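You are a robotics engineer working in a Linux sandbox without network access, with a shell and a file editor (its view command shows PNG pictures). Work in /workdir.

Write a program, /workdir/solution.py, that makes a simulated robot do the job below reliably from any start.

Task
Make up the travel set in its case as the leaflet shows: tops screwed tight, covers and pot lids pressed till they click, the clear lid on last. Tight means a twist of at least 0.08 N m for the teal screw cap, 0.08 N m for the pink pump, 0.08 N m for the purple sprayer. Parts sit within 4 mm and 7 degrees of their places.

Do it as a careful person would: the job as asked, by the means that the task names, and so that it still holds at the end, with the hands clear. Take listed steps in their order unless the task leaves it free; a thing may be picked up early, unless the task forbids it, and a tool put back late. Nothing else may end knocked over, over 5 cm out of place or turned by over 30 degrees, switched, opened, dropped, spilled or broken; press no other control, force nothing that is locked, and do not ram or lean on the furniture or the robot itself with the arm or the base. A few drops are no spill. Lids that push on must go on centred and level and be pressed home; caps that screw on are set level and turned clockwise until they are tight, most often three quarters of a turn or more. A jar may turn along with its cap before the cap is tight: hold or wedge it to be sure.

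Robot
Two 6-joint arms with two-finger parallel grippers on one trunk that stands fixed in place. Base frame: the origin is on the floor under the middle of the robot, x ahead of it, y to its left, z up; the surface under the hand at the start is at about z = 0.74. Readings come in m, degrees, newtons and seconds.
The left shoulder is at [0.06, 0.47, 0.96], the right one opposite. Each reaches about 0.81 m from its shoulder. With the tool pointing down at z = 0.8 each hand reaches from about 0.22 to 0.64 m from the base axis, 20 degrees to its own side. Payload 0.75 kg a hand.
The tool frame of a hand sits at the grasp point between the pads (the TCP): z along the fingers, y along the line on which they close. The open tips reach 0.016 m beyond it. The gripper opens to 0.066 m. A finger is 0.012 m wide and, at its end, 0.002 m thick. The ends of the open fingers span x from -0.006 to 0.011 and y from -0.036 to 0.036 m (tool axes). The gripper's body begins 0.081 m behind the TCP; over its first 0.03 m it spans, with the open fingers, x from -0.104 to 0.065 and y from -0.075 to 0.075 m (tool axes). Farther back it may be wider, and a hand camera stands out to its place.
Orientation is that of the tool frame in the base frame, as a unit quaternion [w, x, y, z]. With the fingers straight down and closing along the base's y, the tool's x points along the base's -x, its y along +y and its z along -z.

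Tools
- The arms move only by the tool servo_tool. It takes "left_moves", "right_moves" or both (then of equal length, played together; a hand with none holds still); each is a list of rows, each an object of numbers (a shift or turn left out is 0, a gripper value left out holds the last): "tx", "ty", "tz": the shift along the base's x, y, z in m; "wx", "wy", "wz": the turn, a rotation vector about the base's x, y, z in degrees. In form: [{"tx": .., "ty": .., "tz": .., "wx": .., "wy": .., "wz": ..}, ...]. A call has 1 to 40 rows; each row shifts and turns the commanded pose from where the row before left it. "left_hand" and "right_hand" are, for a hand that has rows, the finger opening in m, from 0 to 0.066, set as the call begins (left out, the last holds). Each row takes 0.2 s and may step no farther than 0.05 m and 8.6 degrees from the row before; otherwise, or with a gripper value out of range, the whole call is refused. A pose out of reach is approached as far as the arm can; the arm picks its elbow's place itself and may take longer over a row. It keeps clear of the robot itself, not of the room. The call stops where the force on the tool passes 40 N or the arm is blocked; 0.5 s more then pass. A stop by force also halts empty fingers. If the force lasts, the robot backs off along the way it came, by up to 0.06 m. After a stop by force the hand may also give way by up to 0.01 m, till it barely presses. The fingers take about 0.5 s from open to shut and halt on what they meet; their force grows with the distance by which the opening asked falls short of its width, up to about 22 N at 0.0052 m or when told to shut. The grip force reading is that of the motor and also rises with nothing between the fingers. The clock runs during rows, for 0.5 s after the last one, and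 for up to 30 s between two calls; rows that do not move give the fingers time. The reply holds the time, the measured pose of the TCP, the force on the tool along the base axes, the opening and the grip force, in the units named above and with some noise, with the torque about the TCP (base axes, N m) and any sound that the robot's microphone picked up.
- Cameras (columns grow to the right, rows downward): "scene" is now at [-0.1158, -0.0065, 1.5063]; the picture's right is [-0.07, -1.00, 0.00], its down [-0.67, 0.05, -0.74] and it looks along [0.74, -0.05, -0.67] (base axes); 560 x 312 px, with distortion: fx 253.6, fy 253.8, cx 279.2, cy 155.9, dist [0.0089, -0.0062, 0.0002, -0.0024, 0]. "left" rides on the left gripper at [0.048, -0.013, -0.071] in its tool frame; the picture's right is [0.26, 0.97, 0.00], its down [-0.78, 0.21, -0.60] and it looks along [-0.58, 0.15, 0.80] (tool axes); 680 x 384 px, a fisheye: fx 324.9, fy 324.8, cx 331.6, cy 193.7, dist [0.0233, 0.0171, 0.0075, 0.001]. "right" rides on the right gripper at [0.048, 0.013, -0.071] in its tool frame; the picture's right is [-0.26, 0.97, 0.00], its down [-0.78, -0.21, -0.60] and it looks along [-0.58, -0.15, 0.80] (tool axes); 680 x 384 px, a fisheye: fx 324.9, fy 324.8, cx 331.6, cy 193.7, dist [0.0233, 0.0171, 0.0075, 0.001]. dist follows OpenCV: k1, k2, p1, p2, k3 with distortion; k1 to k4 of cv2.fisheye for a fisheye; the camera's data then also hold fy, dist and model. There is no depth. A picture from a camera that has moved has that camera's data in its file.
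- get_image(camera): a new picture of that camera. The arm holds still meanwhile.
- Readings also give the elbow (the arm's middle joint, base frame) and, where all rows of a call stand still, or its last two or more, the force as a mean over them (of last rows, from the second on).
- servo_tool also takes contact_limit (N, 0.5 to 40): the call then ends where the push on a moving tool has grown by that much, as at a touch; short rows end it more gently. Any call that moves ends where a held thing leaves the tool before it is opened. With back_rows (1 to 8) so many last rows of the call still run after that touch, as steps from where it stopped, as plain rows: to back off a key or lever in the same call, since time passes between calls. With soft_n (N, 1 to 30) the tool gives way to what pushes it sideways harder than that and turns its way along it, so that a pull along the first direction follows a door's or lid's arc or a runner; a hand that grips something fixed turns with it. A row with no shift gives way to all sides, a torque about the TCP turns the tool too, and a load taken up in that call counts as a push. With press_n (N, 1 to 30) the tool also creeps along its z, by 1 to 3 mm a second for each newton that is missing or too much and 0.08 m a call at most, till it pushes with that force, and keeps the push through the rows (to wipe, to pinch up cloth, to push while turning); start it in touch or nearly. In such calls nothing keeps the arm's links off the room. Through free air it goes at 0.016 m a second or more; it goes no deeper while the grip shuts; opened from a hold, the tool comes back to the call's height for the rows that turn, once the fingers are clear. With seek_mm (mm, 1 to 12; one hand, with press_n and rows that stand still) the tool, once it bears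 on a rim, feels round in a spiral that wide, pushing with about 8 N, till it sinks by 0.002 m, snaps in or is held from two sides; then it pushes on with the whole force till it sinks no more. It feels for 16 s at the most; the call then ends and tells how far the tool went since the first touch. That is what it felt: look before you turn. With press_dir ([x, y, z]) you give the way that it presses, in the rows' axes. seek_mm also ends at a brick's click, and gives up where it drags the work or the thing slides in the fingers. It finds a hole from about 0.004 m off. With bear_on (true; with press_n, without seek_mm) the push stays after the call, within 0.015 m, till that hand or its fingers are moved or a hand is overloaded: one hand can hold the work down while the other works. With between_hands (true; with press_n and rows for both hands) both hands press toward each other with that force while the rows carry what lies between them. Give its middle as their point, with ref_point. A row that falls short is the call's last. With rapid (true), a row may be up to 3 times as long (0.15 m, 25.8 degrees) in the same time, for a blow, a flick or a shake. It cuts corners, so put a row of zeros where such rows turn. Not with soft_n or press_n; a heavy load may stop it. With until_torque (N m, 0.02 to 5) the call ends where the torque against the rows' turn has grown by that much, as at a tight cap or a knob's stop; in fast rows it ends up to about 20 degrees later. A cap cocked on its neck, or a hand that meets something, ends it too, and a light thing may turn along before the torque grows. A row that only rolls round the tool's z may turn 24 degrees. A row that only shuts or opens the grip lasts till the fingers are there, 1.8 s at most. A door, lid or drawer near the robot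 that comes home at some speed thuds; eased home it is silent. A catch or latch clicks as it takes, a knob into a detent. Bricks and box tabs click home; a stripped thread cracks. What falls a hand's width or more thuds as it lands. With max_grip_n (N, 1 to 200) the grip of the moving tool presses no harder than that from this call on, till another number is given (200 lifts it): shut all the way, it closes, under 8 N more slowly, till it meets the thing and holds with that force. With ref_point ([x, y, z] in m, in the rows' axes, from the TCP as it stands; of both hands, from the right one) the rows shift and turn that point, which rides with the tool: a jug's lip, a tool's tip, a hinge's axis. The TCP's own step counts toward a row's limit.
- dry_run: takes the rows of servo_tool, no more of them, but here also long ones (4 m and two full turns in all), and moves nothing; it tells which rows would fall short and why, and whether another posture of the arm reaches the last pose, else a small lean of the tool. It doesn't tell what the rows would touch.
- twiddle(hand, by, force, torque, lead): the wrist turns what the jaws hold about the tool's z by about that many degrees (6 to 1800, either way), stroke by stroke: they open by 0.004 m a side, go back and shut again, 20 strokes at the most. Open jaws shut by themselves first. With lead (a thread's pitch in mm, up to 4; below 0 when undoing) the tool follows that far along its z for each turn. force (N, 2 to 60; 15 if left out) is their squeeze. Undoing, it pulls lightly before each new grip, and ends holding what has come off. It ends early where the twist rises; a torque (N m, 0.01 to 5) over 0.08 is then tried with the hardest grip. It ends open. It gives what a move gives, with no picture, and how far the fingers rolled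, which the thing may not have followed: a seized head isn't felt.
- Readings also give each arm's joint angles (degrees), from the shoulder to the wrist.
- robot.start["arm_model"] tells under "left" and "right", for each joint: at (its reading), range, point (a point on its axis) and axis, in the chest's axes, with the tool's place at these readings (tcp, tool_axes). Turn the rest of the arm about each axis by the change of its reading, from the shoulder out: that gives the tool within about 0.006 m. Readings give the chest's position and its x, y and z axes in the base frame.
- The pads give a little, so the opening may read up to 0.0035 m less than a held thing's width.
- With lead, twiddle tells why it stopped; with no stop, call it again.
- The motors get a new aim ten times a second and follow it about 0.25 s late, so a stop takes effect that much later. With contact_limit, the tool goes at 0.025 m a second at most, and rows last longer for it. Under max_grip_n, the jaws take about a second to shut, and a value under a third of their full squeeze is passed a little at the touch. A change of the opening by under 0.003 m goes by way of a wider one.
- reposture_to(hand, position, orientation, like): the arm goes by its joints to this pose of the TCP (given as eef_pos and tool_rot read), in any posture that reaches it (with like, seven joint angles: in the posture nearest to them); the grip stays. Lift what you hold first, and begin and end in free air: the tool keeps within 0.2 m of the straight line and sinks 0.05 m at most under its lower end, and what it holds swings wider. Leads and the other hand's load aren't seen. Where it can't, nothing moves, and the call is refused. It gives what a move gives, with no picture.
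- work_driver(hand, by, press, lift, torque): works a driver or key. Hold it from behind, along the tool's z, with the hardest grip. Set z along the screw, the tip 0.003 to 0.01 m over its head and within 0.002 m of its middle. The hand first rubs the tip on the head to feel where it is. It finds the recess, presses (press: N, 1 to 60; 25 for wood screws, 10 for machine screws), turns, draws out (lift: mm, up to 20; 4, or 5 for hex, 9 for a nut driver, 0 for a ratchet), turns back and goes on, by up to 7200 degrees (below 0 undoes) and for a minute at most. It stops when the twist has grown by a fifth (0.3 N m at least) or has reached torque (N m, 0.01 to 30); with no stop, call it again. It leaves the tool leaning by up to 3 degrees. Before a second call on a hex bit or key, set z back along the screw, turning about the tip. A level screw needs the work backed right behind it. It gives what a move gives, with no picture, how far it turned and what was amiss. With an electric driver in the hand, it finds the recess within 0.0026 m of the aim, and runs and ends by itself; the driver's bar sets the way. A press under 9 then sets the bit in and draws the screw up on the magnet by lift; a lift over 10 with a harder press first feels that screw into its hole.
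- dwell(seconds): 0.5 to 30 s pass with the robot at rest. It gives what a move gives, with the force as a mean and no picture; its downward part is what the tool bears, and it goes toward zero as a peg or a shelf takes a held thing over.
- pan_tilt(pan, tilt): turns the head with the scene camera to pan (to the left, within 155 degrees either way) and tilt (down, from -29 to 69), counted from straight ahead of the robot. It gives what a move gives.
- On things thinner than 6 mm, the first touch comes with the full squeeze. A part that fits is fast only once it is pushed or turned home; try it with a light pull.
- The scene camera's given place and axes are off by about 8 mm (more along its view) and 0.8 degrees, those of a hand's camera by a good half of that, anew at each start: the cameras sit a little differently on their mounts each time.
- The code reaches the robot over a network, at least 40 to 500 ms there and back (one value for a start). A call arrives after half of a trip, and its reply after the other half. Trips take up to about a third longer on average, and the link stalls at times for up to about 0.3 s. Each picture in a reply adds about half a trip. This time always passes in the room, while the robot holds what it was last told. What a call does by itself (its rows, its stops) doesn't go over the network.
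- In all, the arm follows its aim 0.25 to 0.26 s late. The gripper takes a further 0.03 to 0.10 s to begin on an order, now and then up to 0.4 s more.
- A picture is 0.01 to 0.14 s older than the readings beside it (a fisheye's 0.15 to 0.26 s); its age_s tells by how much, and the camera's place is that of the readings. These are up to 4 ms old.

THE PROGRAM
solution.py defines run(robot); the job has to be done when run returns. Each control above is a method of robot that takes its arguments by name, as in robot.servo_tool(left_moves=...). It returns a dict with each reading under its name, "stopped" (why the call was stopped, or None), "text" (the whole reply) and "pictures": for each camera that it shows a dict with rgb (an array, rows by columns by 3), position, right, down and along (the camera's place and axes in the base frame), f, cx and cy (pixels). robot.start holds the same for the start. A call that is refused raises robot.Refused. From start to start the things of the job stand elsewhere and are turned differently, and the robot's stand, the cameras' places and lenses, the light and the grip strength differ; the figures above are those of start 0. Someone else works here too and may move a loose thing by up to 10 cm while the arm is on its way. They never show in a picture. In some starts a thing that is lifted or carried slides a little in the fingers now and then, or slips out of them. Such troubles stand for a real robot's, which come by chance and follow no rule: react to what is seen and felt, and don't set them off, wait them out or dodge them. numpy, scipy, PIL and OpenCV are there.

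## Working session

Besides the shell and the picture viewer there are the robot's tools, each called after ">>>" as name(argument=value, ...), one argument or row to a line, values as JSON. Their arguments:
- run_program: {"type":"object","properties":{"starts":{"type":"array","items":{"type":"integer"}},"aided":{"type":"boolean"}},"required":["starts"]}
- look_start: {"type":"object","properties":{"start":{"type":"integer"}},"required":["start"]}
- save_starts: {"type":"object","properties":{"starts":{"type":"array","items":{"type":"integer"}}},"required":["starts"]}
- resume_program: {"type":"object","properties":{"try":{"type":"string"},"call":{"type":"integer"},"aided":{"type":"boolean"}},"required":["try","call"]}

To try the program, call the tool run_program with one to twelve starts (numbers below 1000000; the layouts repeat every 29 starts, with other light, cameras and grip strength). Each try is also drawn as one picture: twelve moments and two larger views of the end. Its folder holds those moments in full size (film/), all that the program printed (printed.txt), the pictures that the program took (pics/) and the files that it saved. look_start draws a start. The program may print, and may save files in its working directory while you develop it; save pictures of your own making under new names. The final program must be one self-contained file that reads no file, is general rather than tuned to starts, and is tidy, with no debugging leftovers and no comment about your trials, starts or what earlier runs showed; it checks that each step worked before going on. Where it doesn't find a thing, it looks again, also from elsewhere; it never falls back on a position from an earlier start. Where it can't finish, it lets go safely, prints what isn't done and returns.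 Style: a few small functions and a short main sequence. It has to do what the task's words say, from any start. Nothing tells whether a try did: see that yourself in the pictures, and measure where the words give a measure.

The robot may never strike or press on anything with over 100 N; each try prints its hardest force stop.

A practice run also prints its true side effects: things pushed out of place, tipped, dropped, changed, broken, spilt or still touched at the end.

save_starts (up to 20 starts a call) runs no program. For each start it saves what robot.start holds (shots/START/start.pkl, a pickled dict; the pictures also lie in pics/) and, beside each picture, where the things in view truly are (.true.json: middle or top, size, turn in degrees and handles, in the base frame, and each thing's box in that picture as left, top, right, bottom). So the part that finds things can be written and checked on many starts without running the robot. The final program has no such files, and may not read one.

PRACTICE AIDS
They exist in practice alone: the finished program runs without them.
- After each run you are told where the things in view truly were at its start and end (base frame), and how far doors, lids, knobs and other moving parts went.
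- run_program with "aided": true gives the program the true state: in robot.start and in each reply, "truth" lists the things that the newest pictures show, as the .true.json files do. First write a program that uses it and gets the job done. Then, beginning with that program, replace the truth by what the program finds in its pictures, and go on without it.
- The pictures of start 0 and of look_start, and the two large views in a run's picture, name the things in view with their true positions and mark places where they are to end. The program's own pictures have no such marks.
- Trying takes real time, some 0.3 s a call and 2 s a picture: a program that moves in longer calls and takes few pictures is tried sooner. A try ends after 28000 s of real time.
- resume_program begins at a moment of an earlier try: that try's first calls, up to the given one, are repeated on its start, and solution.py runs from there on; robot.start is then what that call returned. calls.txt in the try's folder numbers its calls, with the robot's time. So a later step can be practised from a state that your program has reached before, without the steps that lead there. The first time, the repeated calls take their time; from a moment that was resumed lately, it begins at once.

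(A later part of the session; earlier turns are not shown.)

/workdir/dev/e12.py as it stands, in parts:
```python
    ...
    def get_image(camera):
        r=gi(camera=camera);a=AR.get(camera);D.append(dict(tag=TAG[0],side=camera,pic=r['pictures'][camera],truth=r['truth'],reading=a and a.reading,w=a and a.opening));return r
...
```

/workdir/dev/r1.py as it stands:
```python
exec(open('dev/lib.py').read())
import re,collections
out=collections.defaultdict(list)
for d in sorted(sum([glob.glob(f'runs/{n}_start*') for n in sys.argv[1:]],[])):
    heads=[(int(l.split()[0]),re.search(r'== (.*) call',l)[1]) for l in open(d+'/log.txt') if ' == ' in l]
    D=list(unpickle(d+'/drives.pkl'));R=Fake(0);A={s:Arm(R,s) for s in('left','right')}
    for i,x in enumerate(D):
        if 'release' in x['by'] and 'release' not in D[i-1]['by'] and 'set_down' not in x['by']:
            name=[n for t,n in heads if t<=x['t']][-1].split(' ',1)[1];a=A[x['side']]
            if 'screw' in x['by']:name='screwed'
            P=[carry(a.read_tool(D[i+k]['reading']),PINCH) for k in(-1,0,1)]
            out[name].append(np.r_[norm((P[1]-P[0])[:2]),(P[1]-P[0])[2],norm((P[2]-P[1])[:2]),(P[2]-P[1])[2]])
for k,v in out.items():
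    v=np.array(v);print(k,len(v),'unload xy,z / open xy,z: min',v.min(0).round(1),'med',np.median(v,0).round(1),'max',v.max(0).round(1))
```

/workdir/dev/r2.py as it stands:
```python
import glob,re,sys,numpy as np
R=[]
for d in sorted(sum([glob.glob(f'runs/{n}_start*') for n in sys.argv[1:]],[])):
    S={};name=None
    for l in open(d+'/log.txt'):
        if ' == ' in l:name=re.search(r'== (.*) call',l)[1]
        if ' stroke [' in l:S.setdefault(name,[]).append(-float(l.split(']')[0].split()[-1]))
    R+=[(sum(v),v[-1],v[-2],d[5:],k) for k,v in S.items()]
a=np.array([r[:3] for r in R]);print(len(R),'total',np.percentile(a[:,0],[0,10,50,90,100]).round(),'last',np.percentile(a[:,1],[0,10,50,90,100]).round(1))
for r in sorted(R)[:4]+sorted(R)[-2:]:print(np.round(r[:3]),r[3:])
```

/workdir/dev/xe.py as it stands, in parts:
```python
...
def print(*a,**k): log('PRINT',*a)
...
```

>>> run_program(
  starts=[227,290,315,316,306,297,311,301],
  aided=true,
)

```text
start 227: the program ran to its end; ended at 1392 s after 949 calls; force stops 0; side effects: none; picture: runs/060_start227/film.png
truly, at the start (base frame, m): teal travel bottle middle [0.42, 0.364, 0.79], turned 177.0 degrees; pink travel bottle middle [0.345, 0.587, 0.782], turned -3.0 degrees; purple travel bottle middle [0.352, 0.334, 0.79], turned -3.0 degrees; yellow travel pot middle [0.327, 0.246, 0.768], turned -173.0 degrees; green travel pot middle [0.321, -0.127, 0.768], turned 3.0 degrees; clear case lid middle [0.525, 0.423, 0.816], turned -90.0 degrees; teal screw cap middle [0.449, 0.288, 0.757], turned -93.0 degrees; pink pump middle [0.475, -0.076, 0.76], turned -123.0 degrees; purple sprayer middle [0.307, 0.018, 0.76], turned 94.0 degrees; pink pump cover middle [0.438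, -0.209, 0.762], turned 0.0 degrees; purple sprayer cover middle [0.47, -0.124, 0.762], turned -161.0 degrees; yellow pot lid middle [0.562, 0.028, 0.756], turned 45.0 degrees; green pot lid middle [0.696, -0.201, 0.748], turned 34.0 degrees; travel case middle [0.495, 0.168, 0.764], turned -90.0 degrees; brown felt board middle [0.455, 0.168, 0.771], turned -90.0 degrees
truly, at the end (base frame, m): teal travel bottle middle [0.519, 0.226, 0.796], turned -92.0 degrees; pink travel bottle middle [0.519, 0.17, 0.796], turned -93.0 degrees; purple travel bottle middle [0.517, 0.114, 0.796], turned -93.0 degrees; yellow travel pot middle [0.464, 0.202, 0.786], turned -34.0 degrees; green travel pot middle [0.462, 0.14, 0.786], turned 100.0 degrees; clear case lid middle [0.493, 0.17, 0.832], turned -91.0 degrees; teal screw cap middle [0.519, 0.226, 0.832], turned 80.0 degrees; pink pump middle [0.519, 0.17, 0.82], turned 136.0 degrees; purple sprayer middle [0.517, 0.114, 0.82], turned 119.0 degrees; pink pump cover middle [0.519, 0.17, 0.855], turned -110.0 degrees; purple sprayer cover middle [0.517, 0.114, 0.855], turned -167.0 degrees; yellow pot lid middle [0.464, 0.202, 0.805], turned 111.0 degrees; green pot lid middle [0.462, 0.14, 0.805], turned 130.0 degrees; travel case middle [0.492, 0.17, 0.764], turned -91.0 degrees
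truly, parts that move: pedal bin lid turns from 0 (shut) to 94 (open) degrees: -0 at the start, -0 to -0 on the way, -0 at the end

start 290: the program ran to its end; ended at 2063 s after 1210 calls; force stops 0; side effects: none; picture: runs/060_start290/film.png
truly, at the start (base frame, m): teal travel bottle middle [0.463, 0.438, 0.79], turned -80.0 degrees; pink travel bottle middle [0.629, 0.371, 0.79], turned 167.0 degrees; purple travel bottle middle [0.366, 0.158, 0.79], turned 123.0 degrees; yellow travel pot middle [0.434, 0.204, 0.768], turned 174.0 degrees; green travel pot middle [0.432, 0.115, 0.768], turned 75.0 degrees; clear case lid middle [0.586, 0.262, 0.816], turned -177.0 degrees; teal screw cap middle [0.45, -0.252, 0.757], turned 24.0 degrees; pink pump middle [0.424, -0.205, 0.76], turned 66.0 degrees; purple sprayer middle [0.419, -0.029, 0.76], turned 45.0 degrees; pink pump cover middle [0.518, -0.069, 0.762], turned -24.0 degrees; purple sprayer cover middle [0.376, -0.214, 0.762], turned 103.0 degrees; yellow pot lid middle [0.513, -0.252, 0.756], turned -134.0 degrees; green pot lid middle [0.646, -0.121, 0.756], turned -42.0 degrees; brown felt board middle [0.505, 0.068, 0.771], turned -90.0 degrees; travel case middle [0.545, 0.068, 0.764], turned -90.0 degrees
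truly, at the end (base frame, m): teal travel bottle middle [0.571, 0.126, 0.796], turned -88.0 degrees; pink travel bottle middle [0.572, 0.071, 0.796], turned -90.0 degrees; purple travel bottle middle [0.574, 0.015, 0.796], turned -89.0 degrees; yellow travel pot middle [0.514, 0.102, 0.786], turned -165.0 degrees; green travel pot middle [0.516, 0.037, 0.786], turned 81.0 degrees; clear case lid middle [0.544, 0.07, 0.832], turned 92.0 degrees; teal screw cap middle [0.571, 0.126, 0.832], turned 92.0 degrees; pink pump middle [0.572, 0.071, 0.82], turned 113.0 degrees; purple sprayer middle [0.574, 0.015, 0.82], turned 109.0 degrees; pink pump cover middle [0.572, 0.071, 0.855], turned -30.0 degrees; purple sprayer cover middle [0.574, 0.015, 0.855], turned 179.0 degrees; yellow pot lid middle [0.514, 0.102, 0.805], turned 72.0 degrees; green pot lid middle [0.516, 0.037, 0.805], turned -35.0 degrees

start 315: the program ran to its end; ended at 1524 s after 1062 calls; force stops 0; side effects: none; picture: runs/060_start315/film.png
truly, at the start (base frame, m): teal travel bottle middle [0.561, 0.144, 0.79], turned -82.0 degrees; pink travel bottle middle [0.459, 0.251, 0.79], turned -107.0 degrees; purple travel bottle middle [0.342, 0.44, 0.757], turned 18.0 degrees; yellow travel pot middle [0.651, 0.139, 0.768], turned -94.0 degrees; green travel pot middle [0.352, 0.034, 0.768], turned -171.0 degrees; clear case lid middle [0.653, 0.332, 0.816], turned 168.0 degrees; teal screw cap middle [0.496, -0.32, 0.757], turned -77.0 degrees; pink pump middle [0.574, -0.407, 0.758], turned 69.0 degrees; purple sprayer middle [0.398, -0.041, 0.76], turned -147.0 degrees; pink pump cover middle [0.546, -0.113, 0.762], turned -107.0 degrees; purple sprayer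 cover middle [0.369, -0.36, 0.762], turned 38.0 degrees; yellow pot lid middle [0.531, -0.241, 0.756], turned 125.0 degrees; green pot lid middle [0.463, -0.138, 0.756], turned -72.0 degrees; travel case middle [0.545, 0.018, 0.764], turned -90.0 degrees; brown felt board middle [0.505, 0.018, 0.771], turned -90.0 degrees
truly, at the end (base frame, m): teal travel bottle middle [0.571, 0.076, 0.796], turned -92.0 degrees; pink travel bottle middle [0.57, 0.02, 0.796], turned -91.0 degrees; purple travel bottle middle [0.569, -0.036, 0.796], turned -91.0 degrees; yellow travel pot middle [0.514, 0.052, 0.786], turned -78.0 degrees; green travel pot middle [0.514, -0.012, 0.786], turned -140.0 degrees; clear case lid middle [0.543, 0.02, 0.832], turned 89.0 degrees; teal screw cap middle [0.571, 0.076, 0.832], turned 32.0 degrees; pink pump middle [0.57, 0.02, 0.82], turned 91.0 degrees; purple sprayer middle [0.569, -0.036, 0.82], turned 73.0 degrees; pink pump cover middle [0.57, 0.02, 0.855], turned -137.0 degrees; purple sprayer cover middle [0.569, -0.036, 0.855], turned 120.0 degrees; yellow pot lid middle [0.514, 0.052, 0.805], turned -169.0 degrees; green pot lid middle [0.514, -0.012, 0.805], turned -155.0 degrees
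truly, parts that move: pedal bin lid turns from 0 (shut) to 94 (open) degrees: -0 at the start, -0 to -0 on the way, -0 at the end

start 316: the program ran to its end; ended at 1434 s after 1016 calls; force stops 0; side effects: none; picture: runs/060_start316/film.png
truly, at the start (base frame, m): teal travel bottle middle [0.4, 0.23, 0.79], turned -54.0 degrees; pink travel bottle middle [0.457, 0.461, 0.782], turned 84.0 degrees; purple travel bottle middle [0.448, 0.337, 0.79], turned -115.0 degrees; yellow travel pot middle [0.389, 0.431, 0.76], turned -28.0 degrees; green travel pot middle [0.36, 0.331, 0.768], turned 99.0 degrees; clear case lid middle [0.578, 0.244, 0.816], turned -106.0 degrees; teal screw cap middle [0.506, -0.16, 0.757], turned -146.0 degrees; pink pump middle [0.524, -0.327, 0.76], turned 71.0 degrees; purple sprayer middle [0.362, -0.151, 0.76], turned 72.0 degrees; pink pump cover middle [0.635, -0.345, 0.762], turned 155.0 degrees; purple sprayer cover middle [0.387, -0.09, 0.762], turned -44.0 degrees; yellow pot lid middle [0.436, -0.026, 0.756], turned 82.0 degrees; green pot lid middle [0.361, -0.333, 0.756], turned 79.0 degrees; brown felt board middle [0.505, 0.018, 0.771], turned -90.0 degrees; travel case middle [0.545, 0.018, 0.764], turned -90.0 degrees
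truly, at the end (base frame, m): teal travel bottle middle [0.575, 0.076, 0.796], turned -95.0 degrees; pink travel bottle middle [0.572, 0.02, 0.796], turned -93.0 degrees; purple travel bottle middle [0.57, -0.035, 0.796], turned -94.0 degrees; yellow travel pot middle [0.517, 0.055, 0.786], turned 7.0 degrees; green travel pot middle [0.514, -0.008, 0.786], turned 123.0 degrees; clear case lid middle [0.545, 0.022, 0.832], turned -93.0 degrees; teal screw cap middle [0.575, 0.076, 0.832], turned 79.0 degrees; pink pump middle [0.572, 0.02, 0.82], turned 101.0 degrees; purple sprayer middle [0.57, -0.035, 0.82], turned 99.0 degrees; pink pump cover middle [0.572, 0.02, 0.855], turned 149.0 degrees; purple sprayer cover middle [0.57, -0.035, 0.855], turned 0.0 degrees; yellow pot lid middle [0.517, 0.055, 0.805], turned 98.0 degrees; green pot lid middle [0.514, -0.008, 0.805], turned 152.0 degrees
truly, parts that move: pedal bin lid turns from 0 (shut) to 94 (open) degrees: -0 at the start, -0 to -0 on the way, -0 at the end

start 306: the program ran to its end; ended at 1745 s after 1012 calls; force stops 0; side effects: none; picture: runs/060_start306/film.png
truly, at the start (base frame, m): teal travel bottle middle [0.378, 0.388, 0.79], turned -93.0 degrees; pink travel bottle middle [0.31, 0.313, 0.79], turned -148.0 degrees; purple travel bottle middle [0.29, 0.535, 0.757], turned 71.0 degrees; yellow travel pot middle [0.402, 0.46, 0.765], turned -163.0 degrees; green travel pot middle [0.275, -0.024, 0.768], turned 44.0 degrees; clear case lid middle [0.475, 0.323, 0.816], turned -90.0 degrees; teal screw cap middle [0.552, 0.005, 0.757], turned 77.0 degrees; pink pump middle [0.472, -0.142, 0.76], turned 123.0 degrees; purple sprayer middle [0.565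, -0.062, 0.753], turned 59.0 degrees; pink pump cover middle [0.515, -0.337, 0.753], turned -178.0 degrees; purple sprayer cover middle [0.585, -0.198, 0.753], turned 90.0 degrees; yellow pot lid middle [0.331, -0.191, 0.756], turned 175.0 degrees; green pot lid middle [0.347, -0.273, 0.756], turned -171.0 degrees; travel case middle [0.445, 0.068, 0.764], turned -90.0 degrees; brown felt board middle [0.405, 0.068, 0.771], turned -90.0 degrees
truly, at the end (base frame, m): teal travel bottle middle [0.468, 0.128, 0.796], turned -91.0 degrees; pink travel bottle middle [0.468, 0.072, 0.796], turned -91.0 degrees; purple travel bottle middle [0.469, 0.016, 0.796], turned -91.0 degrees; green travel pot middle [0.413, 0.04, 0.786], turned -131.0 degrees; clear case lid middle [0.441, 0.073, 0.832], turned -89.0 degrees; teal screw cap middle [0.468, 0.128, 0.832], turned 152.0 degrees; pink pump middle [0.468, 0.072, 0.82], turned 93.0 degrees; purple sprayer middle [0.469, 0.016, 0.82], turned 34.0 degrees; pink pump cover middle [0.468, 0.072, 0.855], turned -2.0 degrees; purple sprayer cover middle [0.469, 0.016, 0.855], turned 45.0 degrees; yellow pot lid middle [0.412, 0.103, 0.805], turned 118.0 degrees; green pot lid middle [0.413, 0.04, 0.805], turned -16.0 degrees

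start 297: the program ran to its end; ended at 1335 s after 891 calls; force stops 0; side effects: none; picture: runs/060_start297/film.png
truly, at the start (base frame, m): teal travel bottle middle [0.426, 0.298, 0.79], turned 117.0 degrees; pink travel bottle middle [0.404, 0.437, 0.79], turned 14.0 degrees; purple travel bottle middle [0.351, 0.156, 0.79], turned -45.0 degrees; yellow travel pot middle [0.384, 0.231, 0.768], turned -95.0 degrees; green travel pot middle [0.343, -0.004, 0.768], turned 150.0 degrees; clear case lid middle [0.58, 0.492, 0.816], turned -150.0 degrees; pink pump middle [0.603, -0.183, 0.76], turned -19.0 degrees; purple sprayer middle [0.36, 0.084, 0.76], turned -22.0 degrees; pink pump cover middle [0.499, 0.024, 0.762], turned -37.0 degrees; purple sprayer cover middle [0.395, -0.076, 0.762], turned 144.0 degrees; yellow pot lid middle [0.449, -0.247, 0.748], turned 157.0 degrees; green pot lid middle [0.418, -0.174, 0.756], turned 46.0 degrees; travel case middle [0.495, 0.168, 0.764], turned -90.0 degrees; brown felt board middle [0.455, 0.168, 0.771], turned -90.0 degrees; travel set leaflet middle [0.753, 0.158, 0.873], turned -90.0 degrees
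truly, at the end (base frame, m): teal travel bottle middle [0.523, 0.224, 0.796], turned -94.0 degrees; pink travel bottle middle [0.521, 0.168, 0.796], turned -93.0 degrees; purple travel bottle middle [0.52, 0.112, 0.796], turned -93.0 degrees; yellow travel pot middle [0.466, 0.201, 0.786], turned -115.0 degrees; green travel pot middle [0.464, 0.137, 0.786], turned 120.0 degrees; clear case lid middle [0.494, 0.169, 0.832], turned 88.0 degrees; teal screw cap middle [0.523, 0.224, 0.832], turned -129.0 degrees; pink pump middle [0.521, 0.168, 0.82], turned -13.0 degrees; purple sprayer middle [0.52, 0.112, 0.82], turned 118.0 degrees; pink pump cover middle [0.521, 0.168, 0.855], turned -117.0 degrees; purple sprayer cover middle [0.52, 0.112, 0.855], turned -162.0 degrees; yellow pot lid middle [0.466, 0.201, 0.805], turned 60.0 degrees; green pot lid middle [0.464, 0.137, 0.805], turned 112.0 degrees; travel case middle [0.495, 0.168, 0.764], turned -91.0 degrees

start 311: the program ran to its end; ended at 1150 s after 855 calls; force stops 0; side effects: none; picture: runs/060_start311/film.png
truly, at the start (base frame, m): teal travel bottle middle [0.422, 0.321, 0.79], turned 79.0 degrees; pink travel bottle middle [0.424, 0.501, 0.79], turned 12.0 degrees; purple travel bottle middle [0.342, 0.605, 0.782], turned 80.0 degrees; yellow travel pot middle [0.363, 0.395, 0.768], turned -70.0 degrees; green travel pot middle [0.579, -0.006, 0.768], turned 76.0 degrees; clear case lid middle [0.569, 0.521, 0.814], turned 179.0 degrees; teal screw cap middle [0.31, -0.174, 0.757], turned -150.0 degrees; pink pump middle [0.396, -0.099, 0.76], turned -175.0 degrees; purple sprayer middle [0.383, 0.067, 0.76], turned -129.0 degrees; pink pump cover middle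 [0.28, 0.161, 0.753], turned -88.0 degrees; purple sprayer cover middle [0.486, -0.164, 0.762], turned -143.0 degrees; yellow pot lid middle [0.555, -0.222, 0.753], turned -87.0 degrees; green pot lid middle [0.518, -0.048, 0.756], turned 17.0 degrees; brown felt board middle [0.455, 0.168, 0.771], turned -90.0 degrees; travel case middle [0.495, 0.168, 0.764], turned -90.0 degrees
truly, at the end (base frame, m): teal travel bottle middle [0.521, 0.225, 0.796], turned -94.0 degrees; pink travel bottle middle [0.519, 0.169, 0.796], turned -92.0 degrees; purple travel bottle middle [0.517, 0.113, 0.796], turned -95.0 degrees; yellow travel pot middle [0.464, 0.203, 0.786], turned -136.0 degrees; green travel pot middle [0.462, 0.14, 0.786], turned 122.0 degrees; clear case lid middle [0.492, 0.171, 0.832], turned 88.0 degrees; teal screw cap middle [0.521, 0.225, 0.832], turned -177.0 degrees; pink pump middle [0.519, 0.169, 0.82], turned 105.0 degrees; purple sprayer middle [0.517, 0.113, 0.82], turned 113.0 degrees; pink pump cover middle [0.519, 0.169, 0.855], turned -59.0 degrees; purple sprayer cover middle [0.517, 0.113, 0.855], turned -157.0 degrees; yellow pot lid middle [0.464, 0.203, 0.805], turned 52.0 degrees; green pot lid middle [0.462, 0.14, 0.805], turned 73.0 degrees; travel case middle [0.492, 0.17, 0.764], turned -92.0 degrees
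truly, parts that move: pedal bin lid turns from 0 (shut) to 94 (open) degrees: -0 at the start, -0 to -0 on the way, -0 at the end

start 301: the program ran to its end; ended at 1678 s after 971 calls; force stops 0; side effects: none; picture: runs/060_start301/film.png
truly, at the start (base frame, m): teal travel bottle middle [0.385, 0.193, 0.79], turned -99.0 degrees; pink travel bottle middle [0.316, 0.37, 0.79], turned -103.0 degrees; purple travel bottle middle [0.426, 0.597, 0.782], turned -116.0 degrees; yellow travel pot middle [0.534, -0.028, 0.768], turned -75.0 degrees; green travel pot middle [0.499, -0.093, 0.768], turned 34.0 degrees; clear case lid middle [0.501, 0.366, 0.816], turned -34.0 degrees; teal screw cap middle [0.36, 0.031, 0.757], turned 113.0 degrees; pink pump middle [0.43, -0.055, 0.76], turned -24.0 degrees; purple sprayer middle [0.443, -0.124, 0.76], turned 109.0 degrees; pink pump cover middle [0.335, -0.032, 0.762], turned -74.0 degrees; purple sprayer cover middle [0.317, -0.243, 0.762], turned -164.0 degrees; yellow pot lid middle [0.724, -0.202, 0.748], turned -5.0 degrees; green pot lid middle [0.473, -0.224, 0.756], turned 173.0 degrees; travel case middle [0.495, 0.118, 0.764], turned -90.0 degrees; brown felt board middle [0.455, 0.118, 0.771], turned -90.0 degrees; travel set leaflet middle [0.756, 0.131, 0.873], turned -89.0 degrees
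truly, at the end (base frame, m): teal travel bottle middle [0.518, 0.171, 0.796], turned -91.0 degrees; pink travel bottle middle [0.519, 0.116, 0.796], turned -91.0 degrees; purple travel bottle middle [0.519, 0.059, 0.796], turned -90.0 degrees; yellow travel pot middle [0.463, 0.149, 0.786], turned 22.0 degrees; green travel pot middle [0.463, 0.085, 0.786], turned 97.0 degrees; clear case lid middle [0.492, 0.115, 0.832], turned 90.0 degrees; teal screw cap middle [0.518, 0.171, 0.832], turned -9.0 degrees; pink pump middle [0.519, 0.116, 0.82], turned 122.0 degrees; purple sprayer middle [0.519, 0.059, 0.82], turned 120.0 degrees; pink pump cover middle [0.519, 0.116, 0.855], turned 15.0 degrees; purple sprayer cover middle [0.519, 0.059, 0.855], turned -69.0 degrees; yellow pot lid middle [0.463, 0.149, 0.805], turned -134.0 degrees; green pot lid middle [0.463, 0.085, 0.805], turned -171.0 degrees
truly, parts that move: pedal bin lid turns from 0 (shut) to 94 (open) degrees: -0 at the start, -0 to -0 on the way, -0 at the end
```

```bash
cd /workdir && cat src/*.py > solution.py; python dev/r1.py 060 | grep -E "cover|pot lid"; python dev/r2.py 060 | head -1; grep -h -o "heard: [a-z ,]*" runs/060*/log.txt | sort | uniq -c; grep -h -o "TWIST.*" runs/060*/log.txt | tr -d '],' | awk '{print $4}' | sort -n | uniq -c | tr '\n' ';'; echo; grep -E "press False|OFFSEAT" runs/060*/log.txt | cut -c1-150
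```

```text
cover 16 unload xy,z / open xy,z: min [ 0.1 -0.   0.  -7.9] med [ 0.4  0.4  1.  -0.2] max [1.7 0.8 3.  0.4]
pot lid 16 unload xy,z / open xy,z: min [ 0.   0.1  0.1 -2. ] med [0.4 0.6 0.7 0.1] max [1.1 1.  2.9 0.8]
24 total [721. 723. 730. 742. 801.] last [ 2.5  2.8  4.6 10.  12.2]
     32 heard: snap
      2 -0.08;      5 -0.06;      6 -0.05;      9 -0.04;      5 -0.03;      5 -0.02;      6 -0.01;      4 0.0;      3 0.01;      2 0.02;      2 0.03;      1 0.09;
```

```bash
cd /workdir && for r in 060_start315 060_start297; do for t in $(grep "torque grew" runs/$r/log.txt | awk '{print $1}'); do awk -v t=$t -v r=$r '($2>t-0.55&&$2<t+0.55&&$4=="servo_tool"){printf "%s t%s c%s; ", r,$2,$1}' runs/$r/calls.txt; done; echo; done; cat > solution.py <<'E'
import numpy as np
def run(robot):
    r = robot.start
    side = min(("left", "right"), key=lambda s: r[s + "_grip_width"])
    def things():
        return {v["name"]: v for v in robot.get_image(camera=side)["truth"]}
    T = things(); p = np.array(r[side + "_eef_pos"])
    top = min((n for n in T if n in ("teal screw cap", "pink pump", "purple sprayer")), key=lambda n: np.linalg.norm(T[n]["centre"][:2] - p[:2]))
    bottle = top.split()[0] + " travel bottle"
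    from scipy.spatial.transform import Rotation
    R = Rotation.from_quat(np.roll(r[side + "_tool_rot"], -1)).as_matrix(); ref = R @ [0.0035, 0, 0.009]
    out = []
    for step in [0] + [-0.6] * 7 + [4] + [0.6] * 7 + [2] * 4:
        r = robot.servo_tool(**{side + "_moves": [{"wz": step}, {"wz": 0}, {"wz": 0}]}, ref_point=list(map(float, ref)))
        T = things()
        tz = r[side + "_torque"][2] - np.cross(ref, r[side + "_ft_force"])[2]
        out.append(f"{step}:{tz:.2f}/{T[top]['yaw'] - T[bottle]['yaw']:.0f}")
    print(top, "lean", round(np.degrees(np.arccos(-R[2, 2]))), " ".join(out))
E
```

```text
060_start315 t603.8 c378; 060_start315 t613.5 c385; 060_start315 t614.3 c386; 060_start315 t874.5 c565; 060_start315 t884.3 c574; 060_start315 t1085.2 c699; 060_start315 t1093.7 c707; 
060_start297 t466.8 c290; 060_start297 t479.3 c298; 060_start297 t713.0 c423; 060_start297 t724.8 c431; 060_start297 t889.8 c529; 060_start297 t899.5 c537; 060_start297 t900.4 c538; 
```

>>> resume_program(
  try="060_start315",
  call=574,
  aided=true,
)

```text
start 315: the program ran to its end; ended at 914 s after 41 calls; force stops 0; side effects: tk pump is still touched; picture: runs/061_start315/film.png
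truly, at the start (base frame, m): teal travel bottle middle [0.561, 0.144, 0.79], turned -82.0 degrees; pink travel bottle middle [0.459, 0.251, 0.79], turned -107.0 degrees; purple travel bottle middle [0.342, 0.44, 0.757], turned 18.0 degrees; yellow travel pot middle [0.651, 0.139, 0.768], turned -94.0 degrees; green travel pot middle [0.352, 0.034, 0.768], turned -171.0 degrees; clear case lid middle [0.653, 0.332, 0.816], turned 168.0 degrees; teal screw cap middle [0.496, -0.32, 0.757], turned -77.0 degrees; pink pump middle [0.574, -0.407, 0.758], turned 69.0 degrees; purple sprayer middle [0.398, -0.041, 0.76], turned -147.0 degrees; pink pump cover middle [0.546, -0.113, 0.762], turned -107.0 degrees; purple sprayer cover middle [0.369, -0.36, 0.762], turned 38.0 degrees; yellow pot lid middle [0.531, -0.241, 0.756], turned 125.0 degrees; green pot lid middle [0.463, -0.138, 0.756], turned -72.0 degrees; travel case middle [0.545, 0.018, 0.764], turned -90.0 degrees; brown felt board middle [0.505, 0.018, 0.771], turned -90.0 degrees
truly, at the end (base frame, m): teal travel bottle middle [0.57, 0.076, 0.796], turned -91.0 degrees; pink travel bottle middle [0.571, 0.02, 0.8], turned -87.0 degrees; purple travel bottle middle [0.571, -0.036, 0.796], turned -89.0 degrees; yellow travel pot middle [0.651, 0.139, 0.768], turned -94.0 degrees; green travel pot middle [0.352, 0.034, 0.768], turned -171.0 degrees; clear case lid middle [0.653, 0.332, 0.816], turned 168.0 degrees; teal screw cap middle [0.57, 0.076, 0.832], turned 33.0 degrees; pink pump middle [0.572, 0.021, 0.824], turned 104.0 degrees; purple sprayer middle [0.398, -0.041, 0.76], turned -147.0 degrees; pink pump cover middle [0.546, -0.113, 0.762], turned -107.0 degrees; purple sprayer cover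 middle [0.369, -0.36, 0.762], turned 38.0 degrees; yellow pot lid middle [0.531, -0.241, 0.756], turned 125.0 degrees; green pot lid middle [0.463, -0.138, 0.756], turned -72.0 degrees; travel case middle [0.543, 0.02, 0.764], turned -90.0 degrees; brown felt board middle [0.505, 0.018, 0.771], turned -90.0 degrees; travel set leaflet middle [0.833, -0.005, 0.873], turned -98.0 degrees
truly, parts that move: pedal bin lid turns from 0 (shut) to 94 (open) degrees: -0 at the start, -0 to -0 on the way, -0 at the end
pink pump lean 48 0:-0.07/182 -0.6:0.09/183 -0.6:0.11/183 -0.6:0.20/182 -0.6:0.21/182 -0.6:0.18/182 -0.6:0.28/182 -0.6:0.21/182 4:0.03/182 0.6:-0.09/183 0.6:-0.08/183 0.6:-0.04/183 0.6:-0.11/183 0.6:-0.19/184 0.6:-0.06/184 0.6:-0.16/184 2:-0.22/186 2:-0.19/188 2:-0.23/189 2:-0.14/191
```

>>> resume_program(
  try="060_start297",
  call=298,
  aided=true,
)

```text
start 297: the program ran to its end; ended at 510 s after 41 calls; force stops 0; side effects: tk teal cap is still touched; picture: runs/062_start297/film.png
truly, at the start (base frame, m): teal travel bottle middle [0.426, 0.298, 0.79], turned 117.0 degrees; pink travel bottle middle [0.404, 0.437, 0.79], turned 14.0 degrees; purple travel bottle middle [0.351, 0.156, 0.79], turned -45.0 degrees; yellow travel pot middle [0.384, 0.231, 0.768], turned -95.0 degrees; green travel pot middle [0.343, -0.004, 0.768], turned 150.0 degrees; clear case lid middle [0.58, 0.492, 0.816], turned -150.0 degrees; pink pump middle [0.603, -0.183, 0.76], turned -19.0 degrees; purple sprayer middle [0.36, 0.084, 0.76], turned -22.0 degrees; pink pump cover middle [0.499, 0.024, 0.762], turned -37.0 degrees; purple sprayer cover middle [0.395, -0.076, 0.762], turned 144.0 degrees; yellow pot lid middle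 [0.449, -0.247, 0.748], turned 157.0 degrees; green pot lid middle [0.418, -0.174, 0.756], turned 46.0 degrees; travel case middle [0.495, 0.168, 0.764], turned -90.0 degrees; brown felt board middle [0.455, 0.168, 0.771], turned -90.0 degrees; travel set leaflet middle [0.753, 0.158, 0.873], turned -90.0 degrees
truly, at the end (base frame, m): teal travel bottle middle [0.523, 0.223, 0.796], turned -89.0 degrees; pink travel bottle middle [0.521, 0.167, 0.796], turned -92.0 degrees; purple travel bottle middle [0.519, 0.111, 0.796], turned -92.0 degrees; yellow travel pot middle [0.384, 0.231, 0.768], turned -95.0 degrees; green travel pot middle [0.343, -0.004, 0.768], turned 150.0 degrees; clear case lid middle [0.58, 0.492, 0.816], turned -151.0 degrees; teal screw cap middle [0.523, 0.223, 0.832], turned -119.0 degrees; pink pump middle [0.603, -0.183, 0.76], turned -20.0 degrees; purple sprayer middle [0.36, 0.084, 0.76], turned -22.0 degrees; pink pump cover middle [0.499, 0.024, 0.762], turned -37.0 degrees; purple sprayer cover middle [0.395, -0.076, 0.762], turned 144.0 degrees; yellow pot lid middle [0.449, -0.247, 0.748], turned 157.0 degrees; green pot lid middle [0.418, -0.174, 0.756], turned 46.0 degrees; travel case middle [0.493, 0.169, 0.764], turned -92.0 degrees; brown felt board middle [0.455, 0.168, 0.771], turned -90.0 degrees; travel set leaflet middle [0.753, 0.158, 0.873], turned -90.0 degrees
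teal screw cap lean 6 0:0.02/-36 -0.6:0.04/-36 -0.6:0.04/-36 -0.6:0.19/-35 -0.6:0.24/-35 -0.6:0.12/-36 -0.6:0.22/-35 -0.6:0.26/-35 4:-0.03/-36 0.6:-0.05/-35 0.6:-0.06/-36 0.6:-0.09/-36 0.6:-0.05/-36 0.6:-0.14/-35 0.6:-0.10/-36 0.6:-0.09/-35 2:-0.22/-35 2:-0.21/-33 2:-0.20/-31 2:-0.21/-30
```

```bash
cd /workdir && cp solution.py dev/twist_probe.py && cat src/*.py > solution.py
```

```text
(no output)
```

```bash
cd /workdir && cmp <(cat src/*.py) solution.py && cp solution.py dev/backup/clean_b.py && python -c "import runpy,os;os.chdir('/tmp');print(runpy.run_path('/workdir/solution.py')['run'])" && grep -c -E "pickle|truth|log\.txt" solution.py; python -c "print([s%29 for s in range(1015,1039)])"
```

```text
<function run at 0x7f21eeb69440>
0
[0, 1, 2, 3, 4, 5, 6, 7, 8, 9, 10, 11, 12, 13, 14, 15, 16, 17, 18, 19, 20, 21, 22, 23]
```

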